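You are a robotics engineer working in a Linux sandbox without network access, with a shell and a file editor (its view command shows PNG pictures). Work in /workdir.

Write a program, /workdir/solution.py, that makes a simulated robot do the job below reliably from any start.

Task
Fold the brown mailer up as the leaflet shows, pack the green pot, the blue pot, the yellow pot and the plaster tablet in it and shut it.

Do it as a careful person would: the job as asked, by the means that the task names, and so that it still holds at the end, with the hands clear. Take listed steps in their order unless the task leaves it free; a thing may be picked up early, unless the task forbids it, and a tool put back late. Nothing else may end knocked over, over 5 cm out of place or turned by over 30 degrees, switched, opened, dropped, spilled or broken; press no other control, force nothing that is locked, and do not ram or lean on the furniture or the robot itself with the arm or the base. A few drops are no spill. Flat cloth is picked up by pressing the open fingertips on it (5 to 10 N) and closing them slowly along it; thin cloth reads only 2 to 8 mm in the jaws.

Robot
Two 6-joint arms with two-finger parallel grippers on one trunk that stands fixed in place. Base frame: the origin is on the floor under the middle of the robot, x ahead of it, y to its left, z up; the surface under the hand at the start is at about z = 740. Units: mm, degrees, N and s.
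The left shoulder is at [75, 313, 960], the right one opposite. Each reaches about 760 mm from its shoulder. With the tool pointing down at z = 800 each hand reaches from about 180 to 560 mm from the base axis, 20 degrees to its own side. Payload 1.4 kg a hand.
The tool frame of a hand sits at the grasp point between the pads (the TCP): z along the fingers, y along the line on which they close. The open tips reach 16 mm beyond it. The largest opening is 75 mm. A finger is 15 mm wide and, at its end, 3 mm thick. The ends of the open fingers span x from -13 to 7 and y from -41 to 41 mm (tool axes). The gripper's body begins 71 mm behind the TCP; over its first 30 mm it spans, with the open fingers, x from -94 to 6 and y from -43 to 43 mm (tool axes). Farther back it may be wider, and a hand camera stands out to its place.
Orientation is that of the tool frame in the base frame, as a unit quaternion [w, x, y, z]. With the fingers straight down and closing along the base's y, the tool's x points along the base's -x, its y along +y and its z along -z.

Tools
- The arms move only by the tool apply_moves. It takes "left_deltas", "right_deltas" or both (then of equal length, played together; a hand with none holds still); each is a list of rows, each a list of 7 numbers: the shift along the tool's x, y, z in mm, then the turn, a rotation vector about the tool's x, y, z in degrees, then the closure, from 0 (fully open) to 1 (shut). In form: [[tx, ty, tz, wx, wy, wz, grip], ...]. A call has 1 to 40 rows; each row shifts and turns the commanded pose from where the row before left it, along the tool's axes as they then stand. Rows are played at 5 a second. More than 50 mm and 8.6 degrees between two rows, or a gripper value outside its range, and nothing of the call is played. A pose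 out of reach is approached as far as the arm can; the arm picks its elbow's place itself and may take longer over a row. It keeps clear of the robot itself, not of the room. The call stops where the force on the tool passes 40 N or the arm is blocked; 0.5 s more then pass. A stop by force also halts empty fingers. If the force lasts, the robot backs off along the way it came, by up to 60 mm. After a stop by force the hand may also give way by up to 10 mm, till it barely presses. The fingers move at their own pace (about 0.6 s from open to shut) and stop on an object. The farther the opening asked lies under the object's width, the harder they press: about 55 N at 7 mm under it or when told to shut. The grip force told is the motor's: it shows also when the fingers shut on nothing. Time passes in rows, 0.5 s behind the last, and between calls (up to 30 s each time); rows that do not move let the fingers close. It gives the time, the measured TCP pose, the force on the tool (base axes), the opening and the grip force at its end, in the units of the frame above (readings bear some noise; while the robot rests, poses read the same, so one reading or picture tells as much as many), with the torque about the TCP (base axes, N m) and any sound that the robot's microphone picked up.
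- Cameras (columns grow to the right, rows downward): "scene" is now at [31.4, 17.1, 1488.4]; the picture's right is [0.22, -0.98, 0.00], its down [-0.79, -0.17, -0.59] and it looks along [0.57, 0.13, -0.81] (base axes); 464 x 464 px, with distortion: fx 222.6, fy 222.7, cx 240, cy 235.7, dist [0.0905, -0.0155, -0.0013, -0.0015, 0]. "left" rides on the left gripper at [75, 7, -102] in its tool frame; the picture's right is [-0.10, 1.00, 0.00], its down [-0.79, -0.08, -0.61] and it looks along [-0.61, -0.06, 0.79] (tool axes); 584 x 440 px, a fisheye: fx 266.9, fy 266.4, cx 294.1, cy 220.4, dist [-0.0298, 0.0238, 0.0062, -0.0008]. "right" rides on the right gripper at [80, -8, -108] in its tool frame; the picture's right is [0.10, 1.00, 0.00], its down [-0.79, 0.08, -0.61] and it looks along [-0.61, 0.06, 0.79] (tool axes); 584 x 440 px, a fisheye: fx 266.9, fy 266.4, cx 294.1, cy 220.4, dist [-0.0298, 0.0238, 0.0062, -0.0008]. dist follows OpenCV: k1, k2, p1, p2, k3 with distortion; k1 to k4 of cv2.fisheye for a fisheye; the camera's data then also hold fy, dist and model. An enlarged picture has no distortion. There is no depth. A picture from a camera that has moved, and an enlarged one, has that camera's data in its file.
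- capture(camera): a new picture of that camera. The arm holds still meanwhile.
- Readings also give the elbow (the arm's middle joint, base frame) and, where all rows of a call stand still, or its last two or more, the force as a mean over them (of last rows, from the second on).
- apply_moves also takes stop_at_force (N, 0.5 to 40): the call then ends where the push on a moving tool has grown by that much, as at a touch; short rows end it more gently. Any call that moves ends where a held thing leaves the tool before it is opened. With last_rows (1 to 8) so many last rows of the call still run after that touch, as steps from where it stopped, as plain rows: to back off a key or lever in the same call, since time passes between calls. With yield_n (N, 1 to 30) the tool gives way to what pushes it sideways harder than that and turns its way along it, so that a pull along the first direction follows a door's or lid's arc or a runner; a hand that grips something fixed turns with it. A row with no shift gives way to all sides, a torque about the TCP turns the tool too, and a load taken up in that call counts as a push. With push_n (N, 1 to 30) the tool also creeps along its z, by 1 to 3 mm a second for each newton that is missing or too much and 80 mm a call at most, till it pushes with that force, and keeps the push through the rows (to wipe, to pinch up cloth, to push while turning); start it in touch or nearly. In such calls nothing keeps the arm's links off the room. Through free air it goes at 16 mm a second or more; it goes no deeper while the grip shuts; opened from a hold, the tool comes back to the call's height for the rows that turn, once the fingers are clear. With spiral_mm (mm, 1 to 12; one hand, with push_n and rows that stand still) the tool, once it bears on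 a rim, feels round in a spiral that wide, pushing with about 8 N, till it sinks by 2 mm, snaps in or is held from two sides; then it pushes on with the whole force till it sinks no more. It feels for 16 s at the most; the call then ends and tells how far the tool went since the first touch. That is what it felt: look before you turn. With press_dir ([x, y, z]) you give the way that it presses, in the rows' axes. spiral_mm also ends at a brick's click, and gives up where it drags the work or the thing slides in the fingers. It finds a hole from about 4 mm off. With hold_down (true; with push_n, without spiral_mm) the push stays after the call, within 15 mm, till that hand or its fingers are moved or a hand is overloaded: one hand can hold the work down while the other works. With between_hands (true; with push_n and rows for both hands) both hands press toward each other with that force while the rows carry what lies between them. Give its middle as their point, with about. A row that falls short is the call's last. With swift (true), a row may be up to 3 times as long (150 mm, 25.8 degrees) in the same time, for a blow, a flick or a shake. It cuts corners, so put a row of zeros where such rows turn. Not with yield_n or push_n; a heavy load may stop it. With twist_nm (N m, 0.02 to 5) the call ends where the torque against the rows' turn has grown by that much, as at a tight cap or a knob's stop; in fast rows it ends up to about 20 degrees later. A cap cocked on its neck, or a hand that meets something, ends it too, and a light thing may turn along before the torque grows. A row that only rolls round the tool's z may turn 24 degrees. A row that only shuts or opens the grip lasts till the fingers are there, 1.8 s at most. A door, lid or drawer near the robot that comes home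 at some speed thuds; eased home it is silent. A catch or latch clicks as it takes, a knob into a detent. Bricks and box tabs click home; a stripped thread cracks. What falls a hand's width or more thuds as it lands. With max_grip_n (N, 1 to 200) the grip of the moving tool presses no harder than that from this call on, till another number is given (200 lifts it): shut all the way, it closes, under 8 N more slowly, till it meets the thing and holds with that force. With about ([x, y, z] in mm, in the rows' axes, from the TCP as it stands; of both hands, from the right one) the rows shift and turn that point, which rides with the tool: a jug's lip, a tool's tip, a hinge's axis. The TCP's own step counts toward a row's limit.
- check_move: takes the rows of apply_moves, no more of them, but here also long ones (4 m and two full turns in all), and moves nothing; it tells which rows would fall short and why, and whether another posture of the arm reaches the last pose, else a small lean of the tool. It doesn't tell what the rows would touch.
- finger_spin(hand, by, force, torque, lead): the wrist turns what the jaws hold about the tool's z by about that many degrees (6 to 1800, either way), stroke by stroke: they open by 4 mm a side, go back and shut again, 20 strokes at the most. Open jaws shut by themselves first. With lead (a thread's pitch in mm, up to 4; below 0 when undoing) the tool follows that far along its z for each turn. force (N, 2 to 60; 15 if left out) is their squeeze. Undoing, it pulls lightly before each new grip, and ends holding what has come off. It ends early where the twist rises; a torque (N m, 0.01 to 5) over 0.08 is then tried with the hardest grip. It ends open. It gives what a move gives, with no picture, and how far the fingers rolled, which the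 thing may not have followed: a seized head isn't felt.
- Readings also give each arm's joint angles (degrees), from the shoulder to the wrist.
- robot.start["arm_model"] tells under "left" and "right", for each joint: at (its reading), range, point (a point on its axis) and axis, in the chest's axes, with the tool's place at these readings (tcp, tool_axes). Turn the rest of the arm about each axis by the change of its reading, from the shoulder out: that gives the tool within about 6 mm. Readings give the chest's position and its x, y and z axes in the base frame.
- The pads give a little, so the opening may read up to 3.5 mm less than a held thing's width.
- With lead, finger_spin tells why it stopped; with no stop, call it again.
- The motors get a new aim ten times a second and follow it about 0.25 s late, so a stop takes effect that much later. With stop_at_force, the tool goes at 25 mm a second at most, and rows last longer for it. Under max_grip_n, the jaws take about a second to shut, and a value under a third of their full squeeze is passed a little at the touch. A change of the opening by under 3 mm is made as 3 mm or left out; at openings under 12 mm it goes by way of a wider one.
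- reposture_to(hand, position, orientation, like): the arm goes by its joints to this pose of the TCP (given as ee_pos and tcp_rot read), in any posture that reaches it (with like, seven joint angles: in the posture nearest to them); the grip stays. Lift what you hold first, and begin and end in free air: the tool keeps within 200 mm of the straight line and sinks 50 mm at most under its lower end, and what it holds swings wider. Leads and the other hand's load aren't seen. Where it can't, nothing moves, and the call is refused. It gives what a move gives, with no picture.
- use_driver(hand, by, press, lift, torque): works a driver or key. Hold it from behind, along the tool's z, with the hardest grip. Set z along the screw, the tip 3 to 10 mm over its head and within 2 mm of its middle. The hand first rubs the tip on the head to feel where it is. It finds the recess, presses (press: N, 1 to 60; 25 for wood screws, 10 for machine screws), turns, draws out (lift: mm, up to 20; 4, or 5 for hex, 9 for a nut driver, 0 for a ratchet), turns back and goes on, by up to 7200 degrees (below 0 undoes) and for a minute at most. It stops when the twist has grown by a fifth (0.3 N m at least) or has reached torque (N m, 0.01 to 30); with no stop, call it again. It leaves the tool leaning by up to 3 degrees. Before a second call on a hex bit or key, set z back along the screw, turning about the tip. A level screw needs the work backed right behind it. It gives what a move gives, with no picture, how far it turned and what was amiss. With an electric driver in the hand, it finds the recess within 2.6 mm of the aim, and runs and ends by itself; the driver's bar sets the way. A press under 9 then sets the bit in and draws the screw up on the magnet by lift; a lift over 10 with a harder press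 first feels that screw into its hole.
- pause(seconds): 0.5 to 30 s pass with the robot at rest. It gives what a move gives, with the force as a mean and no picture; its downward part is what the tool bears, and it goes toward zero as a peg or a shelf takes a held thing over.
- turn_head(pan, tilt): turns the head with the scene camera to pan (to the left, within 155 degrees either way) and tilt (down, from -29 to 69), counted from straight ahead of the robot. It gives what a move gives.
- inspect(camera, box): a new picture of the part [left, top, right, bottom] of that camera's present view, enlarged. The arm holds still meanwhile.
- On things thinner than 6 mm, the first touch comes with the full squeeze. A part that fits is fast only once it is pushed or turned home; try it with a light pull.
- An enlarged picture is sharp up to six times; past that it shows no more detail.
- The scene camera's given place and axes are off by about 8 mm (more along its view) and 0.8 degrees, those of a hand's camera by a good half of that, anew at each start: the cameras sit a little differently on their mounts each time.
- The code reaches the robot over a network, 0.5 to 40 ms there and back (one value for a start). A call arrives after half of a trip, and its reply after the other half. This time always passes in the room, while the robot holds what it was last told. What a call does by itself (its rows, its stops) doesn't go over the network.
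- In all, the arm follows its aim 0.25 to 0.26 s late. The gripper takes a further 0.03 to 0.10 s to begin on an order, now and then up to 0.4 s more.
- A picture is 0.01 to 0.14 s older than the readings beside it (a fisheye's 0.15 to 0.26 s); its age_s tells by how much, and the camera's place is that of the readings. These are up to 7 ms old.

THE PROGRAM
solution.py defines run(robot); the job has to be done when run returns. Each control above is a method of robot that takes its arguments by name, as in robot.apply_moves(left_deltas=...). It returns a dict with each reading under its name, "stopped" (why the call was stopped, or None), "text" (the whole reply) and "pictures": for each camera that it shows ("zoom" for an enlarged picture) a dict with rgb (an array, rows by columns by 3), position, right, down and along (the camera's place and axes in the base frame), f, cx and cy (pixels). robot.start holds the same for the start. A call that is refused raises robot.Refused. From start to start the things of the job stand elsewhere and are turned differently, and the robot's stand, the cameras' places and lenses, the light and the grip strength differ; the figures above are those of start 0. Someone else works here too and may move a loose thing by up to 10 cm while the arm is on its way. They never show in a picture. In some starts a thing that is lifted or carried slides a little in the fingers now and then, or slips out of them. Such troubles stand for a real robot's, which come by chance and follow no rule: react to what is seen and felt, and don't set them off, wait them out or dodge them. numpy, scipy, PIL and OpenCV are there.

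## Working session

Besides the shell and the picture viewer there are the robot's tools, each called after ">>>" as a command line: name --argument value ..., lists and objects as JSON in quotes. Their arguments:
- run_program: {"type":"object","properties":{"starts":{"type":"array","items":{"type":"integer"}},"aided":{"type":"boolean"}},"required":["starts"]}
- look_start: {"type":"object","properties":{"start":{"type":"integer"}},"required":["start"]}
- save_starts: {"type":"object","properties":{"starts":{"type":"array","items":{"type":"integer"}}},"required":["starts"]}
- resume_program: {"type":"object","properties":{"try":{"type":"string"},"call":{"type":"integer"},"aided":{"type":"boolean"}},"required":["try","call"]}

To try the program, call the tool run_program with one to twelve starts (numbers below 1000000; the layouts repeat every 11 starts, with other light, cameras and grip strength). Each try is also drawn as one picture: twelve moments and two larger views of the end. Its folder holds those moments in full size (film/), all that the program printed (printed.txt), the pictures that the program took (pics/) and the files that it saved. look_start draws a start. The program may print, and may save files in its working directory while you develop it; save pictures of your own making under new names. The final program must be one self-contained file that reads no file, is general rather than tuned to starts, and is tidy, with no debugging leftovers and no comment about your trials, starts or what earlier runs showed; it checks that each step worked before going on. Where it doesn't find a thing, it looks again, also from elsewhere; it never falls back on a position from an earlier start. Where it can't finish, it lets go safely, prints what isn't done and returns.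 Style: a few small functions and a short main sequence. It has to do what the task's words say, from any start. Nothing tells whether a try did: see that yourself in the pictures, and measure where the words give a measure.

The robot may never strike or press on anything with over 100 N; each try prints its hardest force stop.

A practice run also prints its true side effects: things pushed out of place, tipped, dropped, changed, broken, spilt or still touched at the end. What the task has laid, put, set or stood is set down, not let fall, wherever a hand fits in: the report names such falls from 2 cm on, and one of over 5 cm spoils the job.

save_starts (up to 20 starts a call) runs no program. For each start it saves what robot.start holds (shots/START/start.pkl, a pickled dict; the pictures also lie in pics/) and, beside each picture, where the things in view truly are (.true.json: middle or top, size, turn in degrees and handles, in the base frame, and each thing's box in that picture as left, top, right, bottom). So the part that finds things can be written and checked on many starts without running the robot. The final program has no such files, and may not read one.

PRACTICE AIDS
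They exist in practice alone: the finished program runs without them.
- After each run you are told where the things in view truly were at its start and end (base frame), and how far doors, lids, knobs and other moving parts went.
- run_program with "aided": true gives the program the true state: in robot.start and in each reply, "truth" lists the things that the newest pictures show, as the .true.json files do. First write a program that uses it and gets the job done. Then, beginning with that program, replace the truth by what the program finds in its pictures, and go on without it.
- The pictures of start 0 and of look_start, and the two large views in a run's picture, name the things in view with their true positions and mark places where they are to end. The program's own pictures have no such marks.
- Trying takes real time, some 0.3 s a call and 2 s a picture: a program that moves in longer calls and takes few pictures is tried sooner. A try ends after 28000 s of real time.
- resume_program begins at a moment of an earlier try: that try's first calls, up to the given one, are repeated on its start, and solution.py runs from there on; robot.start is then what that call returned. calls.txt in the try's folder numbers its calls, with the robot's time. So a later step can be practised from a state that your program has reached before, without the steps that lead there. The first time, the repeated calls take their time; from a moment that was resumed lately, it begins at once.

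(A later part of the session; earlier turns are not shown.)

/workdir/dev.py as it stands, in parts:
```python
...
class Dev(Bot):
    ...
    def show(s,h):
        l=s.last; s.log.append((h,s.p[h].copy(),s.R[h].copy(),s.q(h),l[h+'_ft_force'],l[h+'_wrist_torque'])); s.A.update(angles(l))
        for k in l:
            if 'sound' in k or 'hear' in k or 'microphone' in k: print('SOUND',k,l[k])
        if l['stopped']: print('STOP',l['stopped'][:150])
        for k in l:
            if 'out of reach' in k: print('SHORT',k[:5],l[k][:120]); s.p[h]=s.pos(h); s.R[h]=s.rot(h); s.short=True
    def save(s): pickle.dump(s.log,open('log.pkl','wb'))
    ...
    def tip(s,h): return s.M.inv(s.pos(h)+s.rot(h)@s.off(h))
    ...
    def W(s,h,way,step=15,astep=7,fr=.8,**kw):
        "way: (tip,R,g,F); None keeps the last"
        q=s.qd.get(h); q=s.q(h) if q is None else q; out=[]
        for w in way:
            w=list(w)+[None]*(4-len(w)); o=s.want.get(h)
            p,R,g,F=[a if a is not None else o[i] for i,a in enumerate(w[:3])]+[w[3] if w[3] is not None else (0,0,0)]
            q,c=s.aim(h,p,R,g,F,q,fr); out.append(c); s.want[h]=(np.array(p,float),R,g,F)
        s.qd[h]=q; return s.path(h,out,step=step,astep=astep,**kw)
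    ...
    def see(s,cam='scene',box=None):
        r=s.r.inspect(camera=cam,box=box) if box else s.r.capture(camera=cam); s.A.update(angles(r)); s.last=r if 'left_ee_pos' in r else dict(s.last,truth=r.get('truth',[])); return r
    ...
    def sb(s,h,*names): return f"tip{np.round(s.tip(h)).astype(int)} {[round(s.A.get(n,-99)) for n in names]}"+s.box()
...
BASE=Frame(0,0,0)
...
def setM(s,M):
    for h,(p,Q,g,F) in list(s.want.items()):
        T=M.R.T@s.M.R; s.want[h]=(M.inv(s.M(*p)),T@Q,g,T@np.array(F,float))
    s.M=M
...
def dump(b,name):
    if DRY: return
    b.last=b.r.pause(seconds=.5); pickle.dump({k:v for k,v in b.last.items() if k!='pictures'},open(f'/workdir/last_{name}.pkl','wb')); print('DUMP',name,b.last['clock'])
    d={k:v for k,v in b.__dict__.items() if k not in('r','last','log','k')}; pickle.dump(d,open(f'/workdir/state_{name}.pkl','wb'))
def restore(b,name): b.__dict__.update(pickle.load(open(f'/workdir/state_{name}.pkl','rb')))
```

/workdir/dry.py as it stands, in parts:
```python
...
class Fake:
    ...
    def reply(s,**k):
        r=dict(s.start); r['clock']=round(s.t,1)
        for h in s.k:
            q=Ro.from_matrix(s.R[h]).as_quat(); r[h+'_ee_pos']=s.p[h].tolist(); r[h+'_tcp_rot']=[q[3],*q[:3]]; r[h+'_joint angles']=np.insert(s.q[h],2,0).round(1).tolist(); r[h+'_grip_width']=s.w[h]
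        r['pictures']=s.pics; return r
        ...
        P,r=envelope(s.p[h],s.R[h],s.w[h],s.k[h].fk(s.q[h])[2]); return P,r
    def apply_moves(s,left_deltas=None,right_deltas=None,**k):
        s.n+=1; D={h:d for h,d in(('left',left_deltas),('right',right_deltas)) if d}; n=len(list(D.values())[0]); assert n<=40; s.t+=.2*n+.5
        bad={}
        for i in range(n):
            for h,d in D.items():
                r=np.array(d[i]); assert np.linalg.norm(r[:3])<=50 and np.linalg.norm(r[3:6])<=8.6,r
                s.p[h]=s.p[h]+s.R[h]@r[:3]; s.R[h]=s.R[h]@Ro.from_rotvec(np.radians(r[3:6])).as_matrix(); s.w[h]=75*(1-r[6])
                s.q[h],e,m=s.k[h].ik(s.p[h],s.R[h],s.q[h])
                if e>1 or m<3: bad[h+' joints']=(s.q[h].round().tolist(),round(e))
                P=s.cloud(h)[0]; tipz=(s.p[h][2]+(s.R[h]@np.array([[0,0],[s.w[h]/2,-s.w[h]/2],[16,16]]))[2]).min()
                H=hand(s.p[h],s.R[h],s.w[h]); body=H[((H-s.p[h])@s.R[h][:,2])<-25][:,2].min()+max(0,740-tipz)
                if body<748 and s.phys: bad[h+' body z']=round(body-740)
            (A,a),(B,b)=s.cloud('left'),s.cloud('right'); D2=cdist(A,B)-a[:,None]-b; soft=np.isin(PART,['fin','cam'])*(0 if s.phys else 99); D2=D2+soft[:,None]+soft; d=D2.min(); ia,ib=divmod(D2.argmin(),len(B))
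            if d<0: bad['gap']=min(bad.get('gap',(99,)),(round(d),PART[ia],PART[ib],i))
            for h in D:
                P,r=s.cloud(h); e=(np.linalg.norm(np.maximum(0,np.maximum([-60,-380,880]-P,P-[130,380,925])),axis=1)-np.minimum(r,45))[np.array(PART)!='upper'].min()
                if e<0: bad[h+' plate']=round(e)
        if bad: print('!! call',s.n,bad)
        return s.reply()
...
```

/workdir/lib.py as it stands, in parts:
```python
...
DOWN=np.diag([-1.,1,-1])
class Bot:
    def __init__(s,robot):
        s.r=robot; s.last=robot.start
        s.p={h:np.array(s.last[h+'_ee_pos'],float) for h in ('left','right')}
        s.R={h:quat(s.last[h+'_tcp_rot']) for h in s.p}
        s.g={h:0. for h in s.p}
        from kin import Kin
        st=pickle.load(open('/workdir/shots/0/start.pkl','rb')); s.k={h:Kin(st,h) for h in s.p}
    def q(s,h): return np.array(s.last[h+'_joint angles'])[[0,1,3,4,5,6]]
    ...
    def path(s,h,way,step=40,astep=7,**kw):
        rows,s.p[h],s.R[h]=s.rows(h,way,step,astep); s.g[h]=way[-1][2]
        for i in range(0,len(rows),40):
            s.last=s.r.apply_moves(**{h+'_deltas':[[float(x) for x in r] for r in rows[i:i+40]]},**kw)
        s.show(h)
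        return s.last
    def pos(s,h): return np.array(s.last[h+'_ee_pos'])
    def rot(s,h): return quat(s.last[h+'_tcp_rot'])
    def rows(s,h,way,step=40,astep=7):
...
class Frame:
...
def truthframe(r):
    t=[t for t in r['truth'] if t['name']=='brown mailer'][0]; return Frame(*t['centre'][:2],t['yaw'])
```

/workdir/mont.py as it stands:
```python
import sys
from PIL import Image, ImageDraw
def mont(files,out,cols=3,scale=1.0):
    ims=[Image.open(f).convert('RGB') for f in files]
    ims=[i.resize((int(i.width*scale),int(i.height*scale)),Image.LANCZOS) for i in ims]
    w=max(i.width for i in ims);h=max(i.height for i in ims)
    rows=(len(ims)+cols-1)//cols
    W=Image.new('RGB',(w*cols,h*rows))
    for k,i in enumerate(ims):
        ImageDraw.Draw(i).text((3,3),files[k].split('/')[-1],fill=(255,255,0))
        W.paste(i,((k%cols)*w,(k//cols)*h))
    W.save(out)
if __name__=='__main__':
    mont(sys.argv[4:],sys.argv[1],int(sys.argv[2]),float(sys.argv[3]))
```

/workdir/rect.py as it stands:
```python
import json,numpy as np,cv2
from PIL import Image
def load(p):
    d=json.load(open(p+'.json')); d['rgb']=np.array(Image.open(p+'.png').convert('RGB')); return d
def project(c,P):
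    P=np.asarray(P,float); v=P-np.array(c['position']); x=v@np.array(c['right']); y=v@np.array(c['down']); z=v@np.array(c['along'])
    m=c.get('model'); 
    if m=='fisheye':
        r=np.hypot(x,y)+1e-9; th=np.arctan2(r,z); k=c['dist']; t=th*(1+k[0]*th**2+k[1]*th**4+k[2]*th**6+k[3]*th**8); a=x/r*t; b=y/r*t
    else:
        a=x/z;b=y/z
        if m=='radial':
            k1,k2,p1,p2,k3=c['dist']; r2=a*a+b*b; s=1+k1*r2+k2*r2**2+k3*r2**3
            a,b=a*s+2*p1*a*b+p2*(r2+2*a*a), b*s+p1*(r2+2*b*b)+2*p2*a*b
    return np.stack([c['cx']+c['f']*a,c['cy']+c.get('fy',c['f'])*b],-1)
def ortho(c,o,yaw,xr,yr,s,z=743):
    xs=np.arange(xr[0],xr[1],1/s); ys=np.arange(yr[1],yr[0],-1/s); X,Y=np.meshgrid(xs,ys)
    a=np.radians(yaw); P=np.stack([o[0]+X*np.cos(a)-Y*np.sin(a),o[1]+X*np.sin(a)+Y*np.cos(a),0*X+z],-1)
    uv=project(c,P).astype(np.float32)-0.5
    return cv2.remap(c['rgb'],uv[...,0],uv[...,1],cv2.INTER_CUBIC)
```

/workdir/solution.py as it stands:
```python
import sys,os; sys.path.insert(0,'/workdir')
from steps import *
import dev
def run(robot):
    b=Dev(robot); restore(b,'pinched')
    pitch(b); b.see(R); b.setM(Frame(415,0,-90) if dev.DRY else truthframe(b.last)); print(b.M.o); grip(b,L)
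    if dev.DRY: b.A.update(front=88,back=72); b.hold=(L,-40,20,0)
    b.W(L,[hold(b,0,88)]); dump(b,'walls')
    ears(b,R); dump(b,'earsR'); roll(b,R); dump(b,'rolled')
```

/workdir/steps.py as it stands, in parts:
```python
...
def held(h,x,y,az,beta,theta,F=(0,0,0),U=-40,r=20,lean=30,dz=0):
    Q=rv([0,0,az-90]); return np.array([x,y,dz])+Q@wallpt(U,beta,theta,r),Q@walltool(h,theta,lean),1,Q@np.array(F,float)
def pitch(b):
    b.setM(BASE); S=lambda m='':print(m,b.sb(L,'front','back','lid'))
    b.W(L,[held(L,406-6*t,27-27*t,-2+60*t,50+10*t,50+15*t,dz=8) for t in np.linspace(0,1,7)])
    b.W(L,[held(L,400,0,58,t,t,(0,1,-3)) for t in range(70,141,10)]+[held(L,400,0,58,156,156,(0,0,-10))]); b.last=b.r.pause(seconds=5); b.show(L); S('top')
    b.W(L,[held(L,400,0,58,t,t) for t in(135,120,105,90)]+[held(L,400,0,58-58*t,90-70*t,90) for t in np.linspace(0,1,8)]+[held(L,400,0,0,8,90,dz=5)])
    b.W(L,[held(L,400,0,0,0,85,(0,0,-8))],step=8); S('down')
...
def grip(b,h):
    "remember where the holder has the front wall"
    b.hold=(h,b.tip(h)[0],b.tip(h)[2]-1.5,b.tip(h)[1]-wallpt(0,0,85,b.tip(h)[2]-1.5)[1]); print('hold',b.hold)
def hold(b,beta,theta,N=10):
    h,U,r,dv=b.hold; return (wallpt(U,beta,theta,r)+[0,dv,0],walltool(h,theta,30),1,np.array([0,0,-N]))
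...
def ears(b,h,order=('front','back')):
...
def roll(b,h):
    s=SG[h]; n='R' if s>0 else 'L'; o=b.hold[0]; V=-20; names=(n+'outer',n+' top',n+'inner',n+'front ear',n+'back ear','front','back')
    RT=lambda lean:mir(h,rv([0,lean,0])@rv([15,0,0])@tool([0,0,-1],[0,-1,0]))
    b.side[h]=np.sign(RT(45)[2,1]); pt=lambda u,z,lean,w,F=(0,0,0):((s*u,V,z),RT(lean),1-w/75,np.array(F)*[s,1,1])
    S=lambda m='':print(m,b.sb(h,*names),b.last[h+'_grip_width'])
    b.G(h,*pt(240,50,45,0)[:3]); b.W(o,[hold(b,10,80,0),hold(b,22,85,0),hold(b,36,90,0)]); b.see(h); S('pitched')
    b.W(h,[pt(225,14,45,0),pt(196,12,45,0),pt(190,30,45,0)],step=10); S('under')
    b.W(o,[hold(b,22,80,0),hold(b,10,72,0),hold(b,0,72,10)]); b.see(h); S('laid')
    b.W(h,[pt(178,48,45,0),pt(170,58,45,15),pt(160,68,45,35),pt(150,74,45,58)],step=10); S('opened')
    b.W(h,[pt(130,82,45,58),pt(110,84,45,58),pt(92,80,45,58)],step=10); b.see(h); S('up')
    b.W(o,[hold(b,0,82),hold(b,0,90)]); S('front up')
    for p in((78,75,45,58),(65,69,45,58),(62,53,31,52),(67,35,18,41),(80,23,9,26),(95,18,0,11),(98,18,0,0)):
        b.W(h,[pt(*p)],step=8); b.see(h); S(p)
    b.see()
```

>>> resume_program --try "025_start0" --call 67 --aided true

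```text
start 0: the program ran to its end; ended at 193 s after 51 calls; force stops 1, the hardest at 40 N; side effects: post box front is still touched; picture: runs/028_start0/film.png
truly, at the start (base frame, mm): brown mailer middle [416.0, 61.0, 741.0], turned -94.0 degrees; green pot middle [593.0, 257.0, 754.0], turned 108.0 degrees; brown mailer inside top [420.0, 60.0, 743.0], turned -94.0 degrees; blue pot middle [528.0, 335.0, 754.0], turned 101.0 degrees; yellow pot middle [586.0, -125.0, 754.0], turned 15.0 degrees; plaster tablet middle [559.0, -211.0, 750.0], turned -95.0 degrees; tall blue weir middle [500.0, -400.0, 784.0], turned -90.0 degrees; middle yellow weir middle [500.0, -440.0, 779.0], turned -90.0 degrees; trap lid middle [388.0, -595.0, 753.0], turned -90.0 degrees; low green weir middle [500.0, -360.0, 774.0], turned -90.0 degrees; trap tank middle [570.0, -609.0, 792.0], turned -90.0 degrees; brown mailer left inner wall middle [428.0, 246.0, 741.0], turned to 0.0 degrees (shut 90.0, open 0.0); brown mailer right inner wall middle [404.0, -125.0, 741.0], turned to 0.0 degrees (shut 90.0, open 0.0); brown mailer left wall top middle [426.0, 218.0, 741.0], turned to 0.0 degrees (shut 90.0, open 0.0); plate middle [680.0, 690.0, 831.0], turned 90.0 degrees; brown mailer left front ear middle [351.0, 186.0, 741.0], turned to -0.0 degrees (shut 90.0, open 0.0)
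truly, at the end (base frame, mm): brown mailer middle [485.0, -39.0, 838.0], turned -84.0 degrees; brown mailer inside top [485.0, -39.0, 834.0], turned -84.0 degrees; blue pot middle [330.0, 376.0, 754.0], turned 113.0 degrees; yellow pot middle [329.0, -299.0, 754.0], turned -4.0 degrees; plaster tablet middle [331.0, -367.0, 750.0], turned -116.0 degrees; brown mailer front wall middle [496.0, -41.0, 908.0], turned to -34.2 degrees (shut 90.0, open 0.0); brown mailer left front ear middle [483.0, 80.0, 911.0], turned to 0.1 degrees (shut 90.0, open 0.0); brown mailer right inner wall middle [508.0, -224.0, 830.0], turned to 0.4 degrees (shut 90.0, open 0.0); brown mailer right wall top middle [504.0, -196.0, 832.0], turned to 0.7 degrees (shut 90.0, open 0.0); brown mailer left outer wall middle [471.0, 89.0, 843.0], turned to -1.2 degrees (shut 90.0, open 0.0); brown mailer right back ear middle [505.0, -157.0, 781.0], turned to 0.0 degrees (shut 90.0, open 0.0); brown mailer right outer wall middle [500.0, -167.0, 833.0], turned to 1.4 degrees (shut 90.0, open 0.0); brown mailer left wall top middle [467.0, 117.0, 844.0], turned to -0.0 degrees (shut 90.0, open 0.0); brown mailer back wall middle [493.0, -37.0, 785.0], turned to 94.2 degrees (shut 90.0, open 0.0); brown mailer left back ear middle [478.0, 83.0, 790.0], turned to 0.5 degrees (shut 90.0, open 0.0); low green weir middle [500.0, -358.0, 774.0], turned -90.0 degrees
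truly, parts that move: brown mailer left inner wall turns from 90 (shut) to 0 (open) degrees: 0 at the start, 0 to 0 on the way, -0 at the end; brown mailer right inner wall turns from 90 (shut) to 0 (open) degrees: 0 at the start, 0 to 0.4 on the way, 0.4 at the end; brown mailer left wall top turns from 90 (shut) to 0 (open) degrees: 0 at the start, 0 to 0 on the way, -0 at the end; brown mailer left front ear turns from 90 (shut) to 0 (open) degrees: -0 at the start, -0 to 0.1 on the way, 0.1 at the end; brown mailer front wall turns from 90 (shut) to 0 (open) degrees: 3.4 at the start, -72.9 to 10 on the way, -34.2 at the end; brown mailer right wall top turns from 90 (shut) to 0 (open) degrees: 0.2 at the start, 0.2 to 0.7 on the way, 0.7 at the end; brown mailer left outer wall turns from 90 (shut) to 0 (open) degrees: 0.2 at the start, -2.6 to 0.2 on the way, -1.2 at the end; brown mailer right outer wall turns from 90 (shut) to 0 (open) degrees: 0.5 at the start, -0.9 to 2.9 on the way, 1.4 at the end
top tip[466 157  56] [0, 141, 15] box[471  91  36] yaw-32.0 tilt157
STOP stopped in row 7 (left hand): the arm was blocked; the commanded pose is now the measured one
down tip[445   4  83] [-73, 136, 4] box[419 -31  38] yaw-86.0 tilt137
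[419. -31. 740.]
hold ('left', np.float64(-32.88543068092907), np.float64(81.50927843294026), np.float64(85.14287864618055))
DUMP walls 142.3
STOP stopped in row 6 (right hand): the force on the tool passed its limit at 40 N (the readings are from after the stop); the commanded pose is now the me
Rfront ear tip[159 -53   3] [0, -38, 94] box[15 64 97] yaw-83.0 tilt112
Rfront ear tip[159 -53   2] [0, -38, 94] box[15 64 97] yaw-83.0 tilt112
Rfront ear rest tip[252 -78  60] [0, -38, 94] box[14 63 97] yaw-83.0 tilt112
Rback ear tip[168  54  27] [0, -36, 94] box[10 63 93] yaw-83.0 tilt110
Rback ear tip[168  54  28] [0, -36, 94] box[10 63 93] yaw-83.0 tilt110
Rback ear rest tip[260  23  65] [0, -36, 94] box[10 63 93] yaw-83.0 tilt110
DUMP earsR 167.8
pitched tip[329 -18  65] [1, -99, 0, 0, 0, -38, 71] box[ 21  74 210] yaw-85.0 tilt108 0.0
under tip[280 -18  37] [1, -99, 0, 0, 0, -38, 71] box[ 21  74 211] yaw-85.0 tilt107 0.0
laid tip[280 -18  37] [1, -99, 0, 0, 0, -34, 90] box[11 51 69] yaw-82.0 tilt94 0.0
opened tip[239 -12  75] [1, -99, 0, 0, 0, -34, 90] box[11 51 69] yaw-82.0 tilt94 57.6
up tip[181  -8  74] [1, -99, 0, 0, 0, -34, 90] box[11 51 69] yaw-82.0 tilt94 57.6
front up tip[181  -8  74] [1, -99, 0, 0, 0, -34, 94] box[13 65 97] yaw-84.0 tilt110 57.6
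(78, 75, 45, 58) tip[167  -7  70] [1, -99, 0, 0, 0, -34, 94] box[13 65 97] yaw-84.0 tilt110 57.6
(65, 69, 45, 58) tip[155  -4  66] [1, -99, 0, 0, 0, -34, 94] box[13 65 98] yaw-84.0 tilt110 57.6
(62, 53, 31, 52) tip[152  -6  47] [1, -99, 0, 0, 0, -34, 94] box[13 65 98] yaw-84.0 tilt110 51.6
(67, 35, 18, 41) tip[160  -5  31] [1, -99, 0, 0, 0, -34, 94] box[13 65 98] yaw-84.0 tilt110 40.6
(80, 23, 9, 26) tip[175  -7  21] [1, -99, 0, 0, 0, -34, 94] box[13 65 98] yaw-84.0 tilt110 25.6
(95, 18, 0, 11) tip[190  -8  17] [1, -99, 0, 0, 0, -34, 94] box[13 65 98] yaw-84.0 tilt110 10.6
(98, 18, 0, 0) tip[193  -8  17] [1, -99, 0, 0, 0, -34, 94] box[13 65 98] yaw-84.0 tilt110 0.0
DUMP rolled 193.1
```

```bash
cd /workdir; sed -n 67,76p runs/028_start0/calls.txt; ls runs/028_start0/film; cat > t1.py <<'E'
import dry,pickle,numpy as np,dev
from steps import *
dev.DRY=True
f=dry.Fake(0,pickle.load(open('last_pinched.pkl','rb'))); b=Dev(f); restore(b,'pinched')
o=f.apply_moves
def am(**k):
    for r in k['left_deltas']:
        o(left_deltas=[r]); print(np.round(r,1),f.q['left'],f.p['left'])
    print(); return f.reply()
b.setM(BASE)
b.W(L,[held(L,406-6*t,27-27*t,-2+60*t,50+10*t,50+15*t,dz=8) for t in np.linspace(0,1,7)])
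b.W(L,[held(L,400,0,58,t,t,(0,1,-3)) for t in range(70,141,10)]+[held(L,400,0,58,156,156,(0,0,-10))]); f.apply_moves=am
b.W(L,[held(L,400,0,58,t,t) for t in(135,120,105,90)])
E
python3 t1.py
```

```text
67 116.0 s pause
68 119.1 s apply_moves
69 123.8 s apply_moves
70 129.4 s pause
71 136.6 s apply_moves
72 139.1 s apply_moves
73 139.1 s capture
74 141.2 s apply_moves
75 142.3 s pause
76 144.8 s apply_moves
00_115s.png
01_124s.png
02_137s.png
03_137s.png
04_145s.png
05_154s.png
06_164s.png
07_174s.png
08_184s.png
09_184s.png
10_192s.png
11_193s.png
!! call 2 {'left body z': -1}
[ -2.4 -13.7  -1.5  -1.5  -0.6   1.2   1. ] [ -1.7  59.5  86.7  35.3  29.5 -19.5] [451.4 173.7 755.8]
[ -2.7 -13.6  -1.8  -1.5  -0.6   1.2   1. ] [ -0.7  55.4  90.6  31.9  30.8 -17.1] [449.9 168.5 768.8]
[ -3.1 -13.5  -2.1  -1.5  -0.6   1.2   1. ] [  0.3  51.4  94.   29.   32.1 -14.8] [448.5 163.2 781.7]
[ -3.4 -13.4  -2.4  -1.5  -0.6   1.2   1. ] [  1.3  47.6  96.9  26.7  33.6 -12.8] [447.  157.9 794.6]
[ -3.7 -13.3  -2.8  -1.5  -0.6   1.2   1. ] [  2.4  43.9  99.5  24.7  35.1 -10.9] [445.5 152.6 807.5]
[ -4.  -13.1  -3.1  -1.5  -0.6   1.2   1. ] [  3.5  40.4 101.6  23.2  36.8  -9.1] [444.  147.4 820.4]
[ -4.3 -12.9  -3.4  -1.5  -0.6   1.2   1. ] [  4.6  37.  103.4  22.2  38.5  -7.5] [442.6 142.1 833.3]
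[  0.7 -11.4   1.1  -4.3  -0.1   2.5   1. ] [  7.1  32.6 106.8  19.6  43.6  -5.8] [437.5 134.6 840.4]
[  0.2 -11.5   0.3  -4.3  -0.1   2.5   1. ] [  9.8  28.6 109.5  17.9  48.9  -4.4] [432.3 127.1 847.5]
[ -0.3 -11.5  -0.6  -4.3  -0.1   2.5   1. ] [ 12.8  24.9 111.6  16.9  54.5  -3.2] [427.2 119.5 854.5]
[  0.7 -11.4   1.1  -4.3  -0.1   2.5   1. ] [ 16.2  21.9 113.5  15.8  60.4  -1.9] [421.4 110.7 859. ]
[  0.2 -11.5   0.3  -4.3  -0.1   2.5   1. ] [ 19.8  19.3 114.9  15.3  66.5  -0.8] [415.6 101.8 863.5]
[ -0.3 -11.5  -0.6  -4.3  -0.1   2.5   1. ] [ 23.6  17.2 115.7  15.3  72.7   0.2] [409.7  93.  868. ]
[  2.  -11.2   0.9  -4.3   0.3   2.5   1. ] [ 27.7  16.  116.3  15.4  79.2   1.2] [402.6  84.1 869.1]
[  1.5 -11.3   0.   -4.3   0.3   2.5   1. ] [ 31.8  15.3 116.4  15.9  85.7   2.2] [395.4  75.2 870.2]
[  1.1 -11.4  -0.8  -4.3   0.3   2.5   1. ] [ 36.   15.2 116.   16.9  92.3   3.3] [388.2  66.4 871.3]
```

```bash
cd /workdir; python3 - <<'E'
s=open('lib.py').read()
s=s.replace("""            s.last=s.r.apply_moves(**{h+'_deltas':[[float(x) for x in r] for r in rows[i:i+40]]},**kw)
        s.show(h)
        return s.last
    def pos""","""            s.last=s.r.apply_moves(**{h+'_deltas':[[float(x) for x in r] for r in rows[i:i+40]]},**kw)
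            if s.last['stopped'] and 'stop_at_force' not in kw: print(s.last['text'][:1200]); s.r.capture(camera='scene'); s.r.capture(camera=h); raise Halt
        s.show(h)
        return s.last
    def pos""").replace("class Bot:","class Halt(Exception): pass\nclass Bot:")
open('lib.py','w').write(s)
E
cat > solution.py <<'E'
import sys,os; sys.path.insert(0,'/workdir')
from steps import *
import dev
def run(robot):
    b=Dev(robot); restore(b,'pinched')
    try: pitch(b)
    except Halt: pass
E
```

```text
(no output)
```

>>> resume_program --try "025_start0" --call 67 --aided true

```text
start 0: the program ran to its end; ended at 139 s after 7 calls; force stops 0; side effects: post box front is still touched; picture: runs/029_start0/film.png
truly, at the start (base frame, mm): brown mailer middle [416.0, 61.0, 741.0], turned -94.0 degrees; green pot middle [593.0, 257.0, 754.0], turned 108.0 degrees; brown mailer inside top [420.0, 60.0, 743.0], turned -94.0 degrees; blue pot middle [528.0, 335.0, 754.0], turned 101.0 degrees; yellow pot middle [586.0, -125.0, 754.0], turned 15.0 degrees; plaster tablet middle [559.0, -211.0, 750.0], turned -95.0 degrees; tall blue weir middle [500.0, -400.0, 784.0], turned -90.0 degrees; middle yellow weir middle [500.0, -440.0, 779.0], turned -90.0 degrees; trap lid middle [388.0, -595.0, 753.0], turned -90.0 degrees; low green weir middle [500.0, -360.0, 774.0], turned -90.0 degrees; trap tank middle [570.0, -609.0, 792.0], turned -90.0 degrees; brown mailer left inner wall middle [428.0, 246.0, 741.0], turned to 0.0 degrees (shut 90.0, open 0.0); brown mailer right inner wall middle [404.0, -125.0, 741.0], turned to 0.0 degrees (shut 90.0, open 0.0); brown mailer left wall top middle [426.0, 218.0, 741.0], turned to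 0.0 degrees (shut 90.0, open 0.0); plate middle [680.0, 690.0, 831.0], turned 90.0 degrees; brown mailer left front ear middle [351.0, 186.0, 741.0], turned to -0.0 degrees (shut 90.0, open 0.0)
truly, at the end (base frame, mm): brown mailer middle [416.0, -32.0, 778.0], turned -87.0 degrees; green pot middle [400.0, 377.0, 754.0], turned 125.0 degrees; brown mailer inside top [414.0, -32.0, 775.0], turned -87.0 degrees; blue pot middle [330.0, 376.0, 754.0], turned 113.0 degrees; yellow pot middle [329.0, -299.0, 754.0], turned -4.0 degrees; plaster tablet middle [331.0, -367.0, 750.0], turned -116.0 degrees; brown mailer front wall middle [442.0, -29.0, 833.0], turned to -74.3 degrees (shut 90.0, open 0.0); brown mailer right front ear middle [449.0, -150.0, 835.0], turned to 0.0 degrees (shut 90.0, open 0.0); brown mailer left front ear middle [436.0, 91.0, 830.0], turned to 0.4 degrees (shut 90.0, open 0.0); brown mailer right inner wall middle [425.0, -217.0, 783.0], turned to 0.1 degrees (shut 90.0, open 0.0); brown mailer right wall top middle [424.0, -189.0, 782.0], turned to 0.2 degrees (shut 90.0, open 0.0); brown mailer left outer wall middle [408.0, 97.0, 776.0], turned to -1.6 degrees (shut 90.0, open 0.0); brown mailer right outer wall middle [422.0, -161.0, 781.0], turned to -0.9 degrees (shut 90.0, open 0.0); brown mailer lid middle [477.0, -29.0, 744.0], turned to 4.1 degrees (shut 90.0, open 0.0); brown mailer left lid wing middle [472.0, 81.0, 742.0], turned to 1.0 degrees (shut 90.0, open 0.0); brown mailer left wall top middle [406.0, 126.0, 776.0], turned to -0.0 degrees (shut 90.0, open 0.0)
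truly, parts that move: brown mailer left inner wall turns from 90 (shut) to 0 (open) degrees: 0 at the start, 0 to 0 on the way, -0 at the end; brown mailer right inner wall turns from 90 (shut) to 0 (open) degrees: 0 at the start, 0 to 0.1 on the way, 0.1 at the end; brown mailer left wall top turns from 90 (shut) to 0 (open) degrees: 0 at the start, 0 to 0 on the way, -0 at the end; brown mailer left front ear turns from 90 (shut) to 0 (open) degrees: -0 at the start, -0 to 0.4 on the way, 0.4 at the end; brown mailer front wall turns from 90 (shut) to 0 (open) degrees: 3.4 at the start, -74.3 to 10 on the way, -74.3 at the end; brown mailer right wall top turns from 90 (shut) to 0 (open) degrees: 0.2 at the start, 0.2 to 0.2 on the way, 0.2 at the end; brown mailer left outer wall turns from 90 (shut) to 0 (open) degrees: 0.2 at the start, -2.9 to 0.2 on the way, -1.6 at the end; brown mailer right outer wall turns from 90 (shut) to 0 (open) degrees: 0.5 at the start, -0.9 to 0.5 on the way, -0.9 at the end
top tip[466 159  56] [0, 141, 15] box[472  93  36] yaw-31.0 tilt157
clock: 139.0
left_ee_pos: [437.9, 12.2, 833.8]
left_tcp_rot: [0.389, 0.677, 0.619, -0.08]
left_ft_force: [1.1, 0.1, 3.1]
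left_wrist_torque: [0.29, 0.01, 0.1]
left_grip_width: 2.2
left_finger_force: 55.1
left_joint angles: [35.4, 26.4, 0.0, 119.6, -10.3, 72.9, -52.6]
left_elbow: [172.0, 220.0, 1196.0]
right_ee_pos: [454.3, -200.7, 872.3]
right_tcp_rot: [0.137, -0.505, 0.842, 0.128]
right_ft_force: [-0.7, 0.2, -0.1]
right_wrist_torque: [0.01, -0.01, 0.01]
right_grip_width: 0.0
right_finger_force: 42.2
right_joint angles: [10.9, 29.6, 0.0, 91.2, 49.1, 70.8, -49.3]
right_elbow: [208.0, -272.1, 1189.0]
left joints allow a turn about the tool's z of: [60.0, -170.0]
chest position: [-0.3, 0.0, 959.8]
chest axes: [[1.0, 0.0, 0.0001], [0.0, 1.0, 0.0], [-0.0001, 0.0, 1.0]]
head pan, tilt: [12.5, 54.0]
stops so far: 1
stopped in row 7 (left hand): the arm was blocked; the commanded pose is now the measured one
```

```bash
cd /workdir; ls runs/029_start0/film runs/029_start0/pics/*.png; python3 - <<'E'
from PIL import Image
import glob
fs=sorted(glob.glob('runs/029_start0/film/*.png'))
ims=[Image.open(f).convert('RGB') for f in fs]; print(ims[0].size)
W=Image.new('RGB',(1280,640+440))
for i,k in enumerate([2,4,5,6,7,8,9,11][:8]):
    k=min(k,len(ims)-1); s=ims[k].size[0]/464; W.paste(ims[k].crop([int(x*s) for x in(180,160,340,320)]).resize((320,320),Image.LANCZOS),(i%4*320,i//4*320))
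W.paste(Image.open(sorted(glob.glob('runs/029_start0/pics/*left.png'))[-1]),(0,640))
W.save('m.png')
E
```

```text
runs/029_start0/pics/097_scene.png
runs/029_start0/pics/098_left.png

runs/029_start0/film:
00_115s.png
01_115s.png
02_124s.png
03_124s.png
04_124s.png
05_137s.png
06_137s.png
07_139s.png
08_139s.png
09_139s.png
10_139s.png
11_139s.png
(640, 400)
```

View /workdir/m.png

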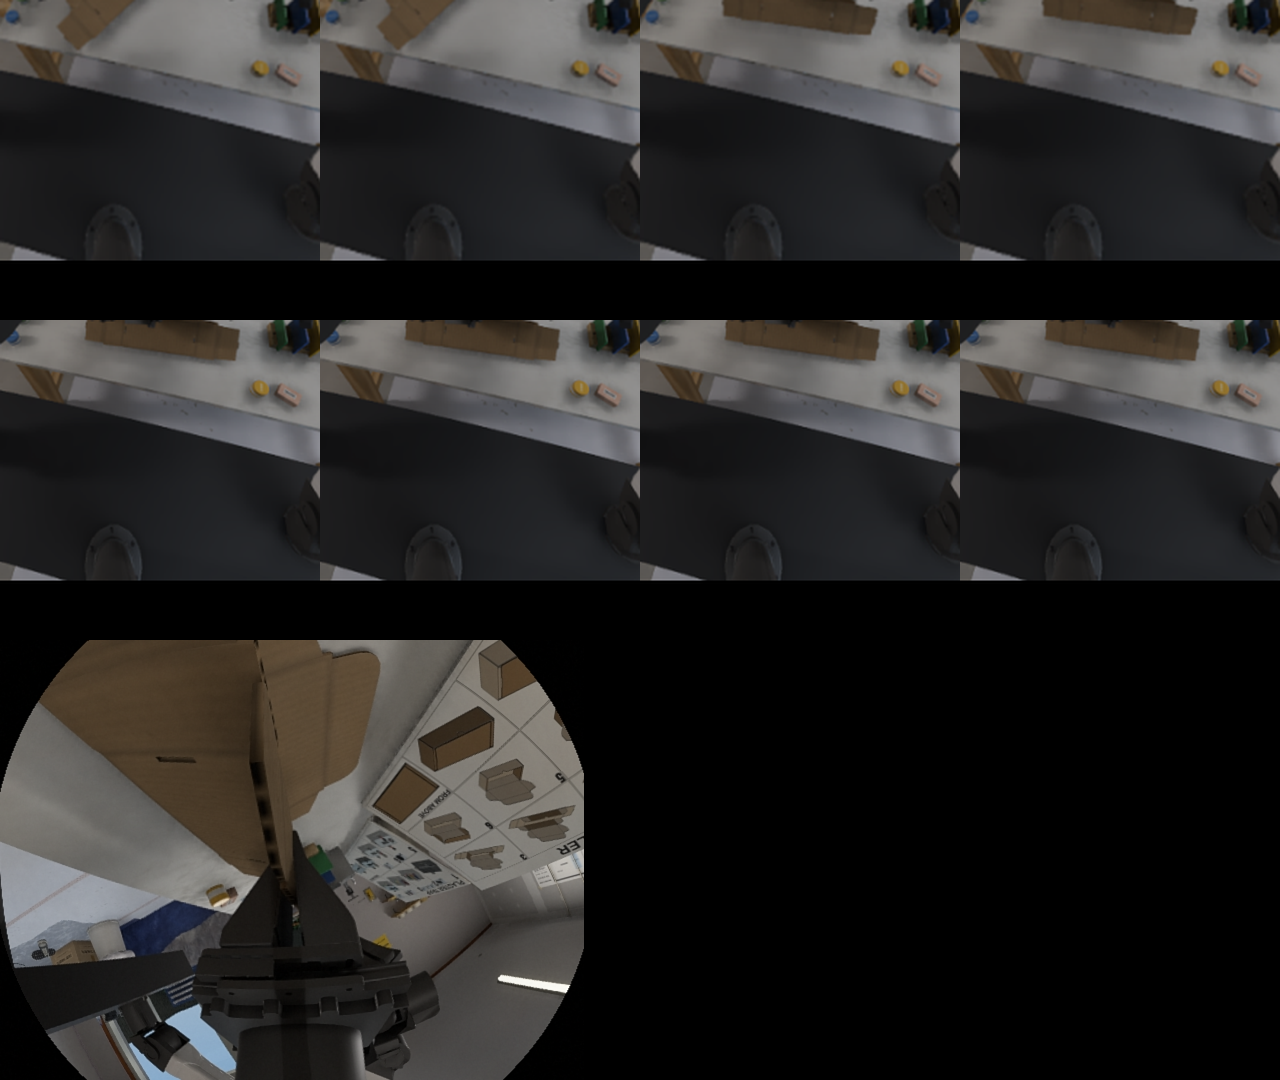

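```bash
cd /workdir
python3 - <<'E'
s=open('steps.py').read()
s=s.replace("b.W(L,[held(L,400,0,58,t,t) for t in(135,120,105,90)]+[held(L,400,0,58-58*t,90-70*t,90) for t in np.linspace(0,1,8)]+[held(L,400,0,0,8,90,dz=5)])",
"b.W(L,[held(L,400,0,58,t,t,dz=z) for t,z in((135,5),(120,15),(105,20),(90,20),(75,20))],step=20); S('back'); b.W(L,[held(L,400,0,58-58*t,70-50*t,75+15*t,dz=12) for t in np.linspace(0,1,8)]+[held(L,400,0,0,8,90,dz=5)],step=20)")
s=s.replace("[held(L,400,0,58,t,t,(0,1,-3)) for t in range(70,141,10)]+[held(L,400,0,58,156,156,(0,0,-10))]","[held(L,400-.53*d,-.85*d,58,t,t,(0,1.5,-4)) for t,d in zip(range(70,141,10),(30,30,25,15,5,0,0,0))]+[held(L,400,0,58,156,156,(0,0,-10))]")
s=s.replace("held(L,406-6*t,27-27*t,-2+60*t","held(L,406-22*t,27-52*t,-2+60*t")
open('steps.py','w').write(s)
E
cat > solution.py <<'E'
import sys,os; sys.path.insert(0,'/workdir')
from steps import *
import dev
def run(robot):
  try:
    b=Dev(robot); restore(b,'pinched')
    pitch(b); b.see(R); b.setM(Frame(415,0,-90) if dev.DRY else truthframe(b.last)); print(b.M.o); grip(b,L)
    if dev.DRY: b.A.update(front=88,back=72); b.hold=(L,-40,20,0)
    b.W(L,[hold(b,0,88)]); dump(b,'walls')
    ears(b,R); dump(b,'earsR'); roll(b,R); dump(b,'rolled')
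  except Halt: pass
E
python3 dry.py pinched
```

```text
cmd calls 49 time 60

phys calls 49 time 57
```

>>> resume_program --try "025_start0" --call 67 --aided true

```text
start 0: the program ran to its end; ended at 194 s after 52 calls; force stops 0; side effects: post box front is still touched; post box right side is still touched; post box right inner is still touched; picture: runs/030_start0/film.png
truly, at the start (base frame, mm): brown mailer middle [416.0, 61.0, 741.0], turned -94.0 degrees; green pot middle [593.0, 257.0, 754.0], turned 108.0 degrees; brown mailer inside top [420.0, 60.0, 743.0], turned -94.0 degrees; blue pot middle [528.0, 335.0, 754.0], turned 101.0 degrees; yellow pot middle [586.0, -125.0, 754.0], turned 15.0 degrees; plaster tablet middle [559.0, -211.0, 750.0], turned -95.0 degrees; tall blue weir middle [500.0, -400.0, 784.0], turned -90.0 degrees; middle yellow weir middle [500.0, -440.0, 779.0], turned -90.0 degrees; trap lid middle [388.0, -595.0, 753.0], turned -90.0 degrees; low green weir middle [500.0, -360.0, 774.0], turned -90.0 degrees; trap tank middle [570.0, -609.0, 792.0], turned -90.0 degrees; brown mailer left inner wall middle [428.0, 246.0, 741.0], turned to 0.0 degrees (shut 90.0, open 0.0); brown mailer right inner wall middle [404.0, -125.0, 741.0], turned to 0.0 degrees (shut 90.0, open 0.0); brown mailer left wall top middle [426.0, 218.0, 741.0], turned to 0.0 degrees (shut 90.0, open 0.0); plate middle [680.0, 690.0, 831.0], turned 90.0 degrees; brown mailer left front ear middle [351.0, 186.0, 741.0], turned to -0.0 degrees (shut 90.0, open 0.0)
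truly, at the end (base frame, mm): brown mailer middle [432.0, -3.0, 741.0], turned -88.0 degrees; green pot middle [400.0, 377.0, 754.0], turned 125.0 degrees; yellow pot middle [329.0, -299.0, 754.0], turned -4.0 degrees; plaster tablet middle [331.0, -367.0, 750.0], turned -116.0 degrees; brown mailer right front ear middle [406.0, -104.0, 767.0], turned to 89.8 degrees (shut 90.0, open 0.0); brown mailer right wall top middle [435.0, -103.0, 794.0], turned to 57.0 degrees (shut 90.0, open 0.0); brown mailer right inner wall middle [435.0, -100.0, 771.0], turned to 122.2 degrees (shut 90.0, open 0.0); brown mailer right outer wall middle [435.0, -106.0, 767.0], turned to 90.5 degrees (shut 90.0, open 0.0); brown mailer front wall middle [381.0, -5.0, 767.0], turned to 86.5 degrees (shut 90.0, open 0.0); brown mailer left front ear middle [377.0, 116.0, 766.0], turned to -0.0 degrees (shut 90.0, open 0.0); brown mailer right back ear middle [473.0, -102.0, 772.0], turned to 89.9 degrees (shut 90.0, open 0.0); brown mailer left outer wall middle [427.0, 126.0, 742.0], turned to 0.8 degrees (shut 90.0, open 0.0); brown mailer back wall middle [490.0, -1.0, 765.0], turned to 68.7 degrees (shut 90.0, open 0.0); brown mailer left wall top middle [426.0, 155.0, 742.0], turned to -0.0 degrees (shut 90.0, open 0.0); brown mailer left back ear middle [485.0, 120.0, 764.0], turned to 0.8 degrees (shut 90.0, open 0.0); brown mailer right lid wing middle [520.0, -110.0, 834.0], turned to 0.4 degrees (shut 90.0, open 0.0)
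truly, parts that move: brown mailer left inner wall turns from 90 (shut) to 0 (open) degrees: 0 at the start, 0 to 0 on the way, -0 at the end; brown mailer right inner wall turns from 90 (shut) to 0 (open) degrees: 0 at the start, 0 to 122.2 on the way, 122.2 at the end; brown mailer left wall top turns from 90 (shut) to 0 (open) degrees: 0 at the start, 0 to 0 on the way, -0 at the end; brown mailer left front ear turns from 90 (shut) to 0 (open) degrees: -0 at the start, -0 to -0 on the way, -0 at the end; brown mailer front wall turns from 90 (shut) to 0 (open) degrees: 3.4 at the start, 3.3 to 86.7 on the way, 86.5 at the end; brown mailer right wall top turns from 90 (shut) to 0 (open) degrees: 0.2 at the start, 0.2 to 67.7 on the way, 57 at the end; brown mailer left outer wall turns from 90 (shut) to 0 (open) degrees: 0.2 at the start, -2.2 to 0.9 on the way, 0.8 at the end; brown mailer right outer wall turns from 90 (shut) to 0 (open) degrees: 0.5 at the start, -1.1 to 91.2 on the way, 90.5 at the end
top tip[463 156  57] [3, 141, 13] box[470  90  36] yaw-31.0 tilt155
back tip[382  35 131] [6, 73, 1] box[429  36  73] yaw-32.0 tilt68
down tip[363  31  16] [82, 73, 1] box[416  -4   3] yaw-90.0 tilt1
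[416.  -4. 740.]
hold ('left', np.float64(-34.64756102685603), np.float64(14.338336211502451), np.float64(-2.663300827627502))
DUMP walls 142.2
Rfront ear tip[ 74 -41  23] [172, 86, 73] box[8 6 1] yaw-90.0 tilt0
Rfront ear tip[ 74 -41  23] [172, 86, 73] box[8 6 1] yaw-91.0 tilt0
Rfront ear rest tip[170 -21  65] [99, 86, 73] box[8 6 1] yaw-91.0 tilt0
Rback ear tip[74 44 34] [153, 86, 70] box[8 6 1] yaw-91.0 tilt0
Rback ear tip[73 44 35] [154, 86, 70] box[8 7 1] yaw-91.0 tilt0
Rback ear rest tip[171  25  73] [88, 86, 70] box[8 7 1] yaw-91.0 tilt0
DUMP earsR 168.9
pitched tip[242 -22  50] [1, -99, 0, 99, 88, 50, 70] box[ 8 21 32] yaw-90.0 tilt37 0.0
under tip[196 -22  27] [5, -99, 2, 99, 88, 50, 70] box[ 7 20 32] yaw-90.0 tilt36 0.0
laid tip[193 -25  27] [14, -99, 7, 99, 88, 69, 70] box[-4 12  1] yaw-87.0 tilt0 0.0
opened tip[155 -21  70] [47, -99, 7, 99, 87, 69, 70] box[-4 12  1] yaw-88.0 tilt0 57.6
up tip[ 95 -20  79] [91, -99, 5, 99, 91, 69, 70] box[-4 12  1] yaw-88.0 tilt0 57.7
front up tip[ 95 -20  79] [91, -99, 7, 105, 92, 87, 70] box[-1 16  1] yaw-88.0 tilt0 57.6
(78, 75, 45, 58) tip[ 86 -21  74] [91, -99, 12, 107, 93, 87, 70] box[-1 16  1] yaw-88.0 tilt0 57.6
(65, 69, 45, 58) tip[ 69 -23  70] [91, -99, 10, 107, 97, 87, 70] box[-1 16  1] yaw-88.0 tilt0 57.7
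(62, 53, 31, 52) tip[ 61 -22  59] [91, -99, 22, 104, 101, 87, 70] box[-1 16  1] yaw-88.0 tilt0 51.7
(67, 35, 18, 41) tip[ 62 -21  45] [91, -99, 46, 99, 102, 87, 70] box[-1 16  1] yaw-88.0 tilt0 40.8
(80, 23, 9, 26) tip[ 74 -20  33] [90, -99, 86, 99, 93, 87, 70] box[-1 16  1] yaw-88.0 tilt0 26.3
(95, 18, 0, 11) tip[ 87 -19  28] [89, -99, 111, 90, 89, 87, 69] box[-1 16  1] yaw-88.0 tilt0 13.4
(98, 18, 0, 0) tip[ 94 -19  28] [90, -99, 122, 90, 90, 86, 69] box[-1 16  1] yaw-88.0 tilt0 8.2
DUMP rolled 194.0
```

```bash
cd /workdir
sed -i "s/n+' top'/n+'wall top'/g" steps.py model.py; tail -2 runs/030_start0/calls.txt; grep -n pause runs/030_start0/calls.txt; f=($(ls runs/030_start0/pics/*right.png)); python3 mont.py m.png 3 0.7 ${f[2]} ${f[7]} ${f[9]} ${f[11]} ${f[13]} ${f[-1]}
```

```text
118 192.9 s capture
119 194.0 s pause
46:46 87.9 s pause
67:67 116.0 s pause
70:70 130.1 s pause
76:76 142.2 s pause
82:82 152.8 s pause
90:90 165.5 s pause
93:93 168.9 s pause
119:119 194.0 s pause
```

View /workdir/m.png

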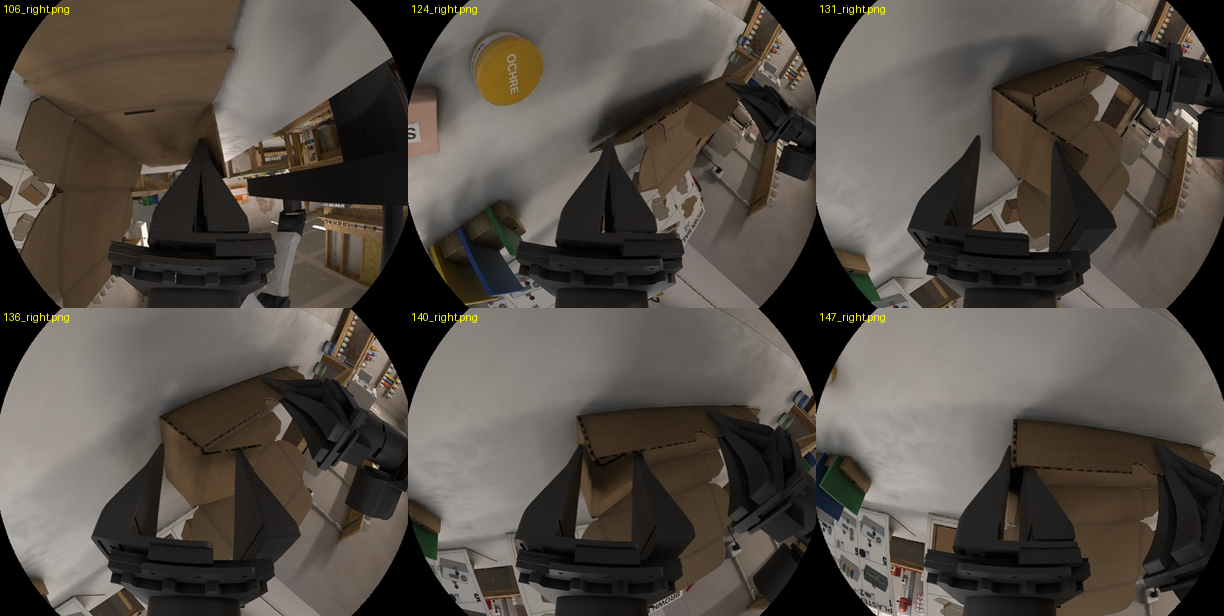

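```bash
cd /workdir; cat > solution.py <<'E'
import sys,os; sys.path.insert(0,'/workdir')
from steps import *
import dev
def run(robot):
  try:
    b=Dev(robot); restore(b,'rolled'); h=R; n='R'
    names=(n+'outer',n+'wall top',n+'inner',n+'front ear',n+'back ear','front','back')
    S=lambda m='':print(m,b.sb(h,*names),b.last[h+'_grip_width'],[k for k in b.last if k[:4] not in('left','righ')][4:])
    p=b.tip(h)
    for N in(5,10,20):
        b.W(h,[(p,None,None,(0,0,-N))]); S(N); print(b.last['text'].split('\n')[-2:])
    b.W(h,[(p,None,None)]); b.W(h,[(p+[-8,0,0],None,.75)]); S('open'); b.W(h,[(p+[-8,0,60],None,.75)]); b.see(h); S('up')
  except Halt: pass
E
```

```text
(no output)
```

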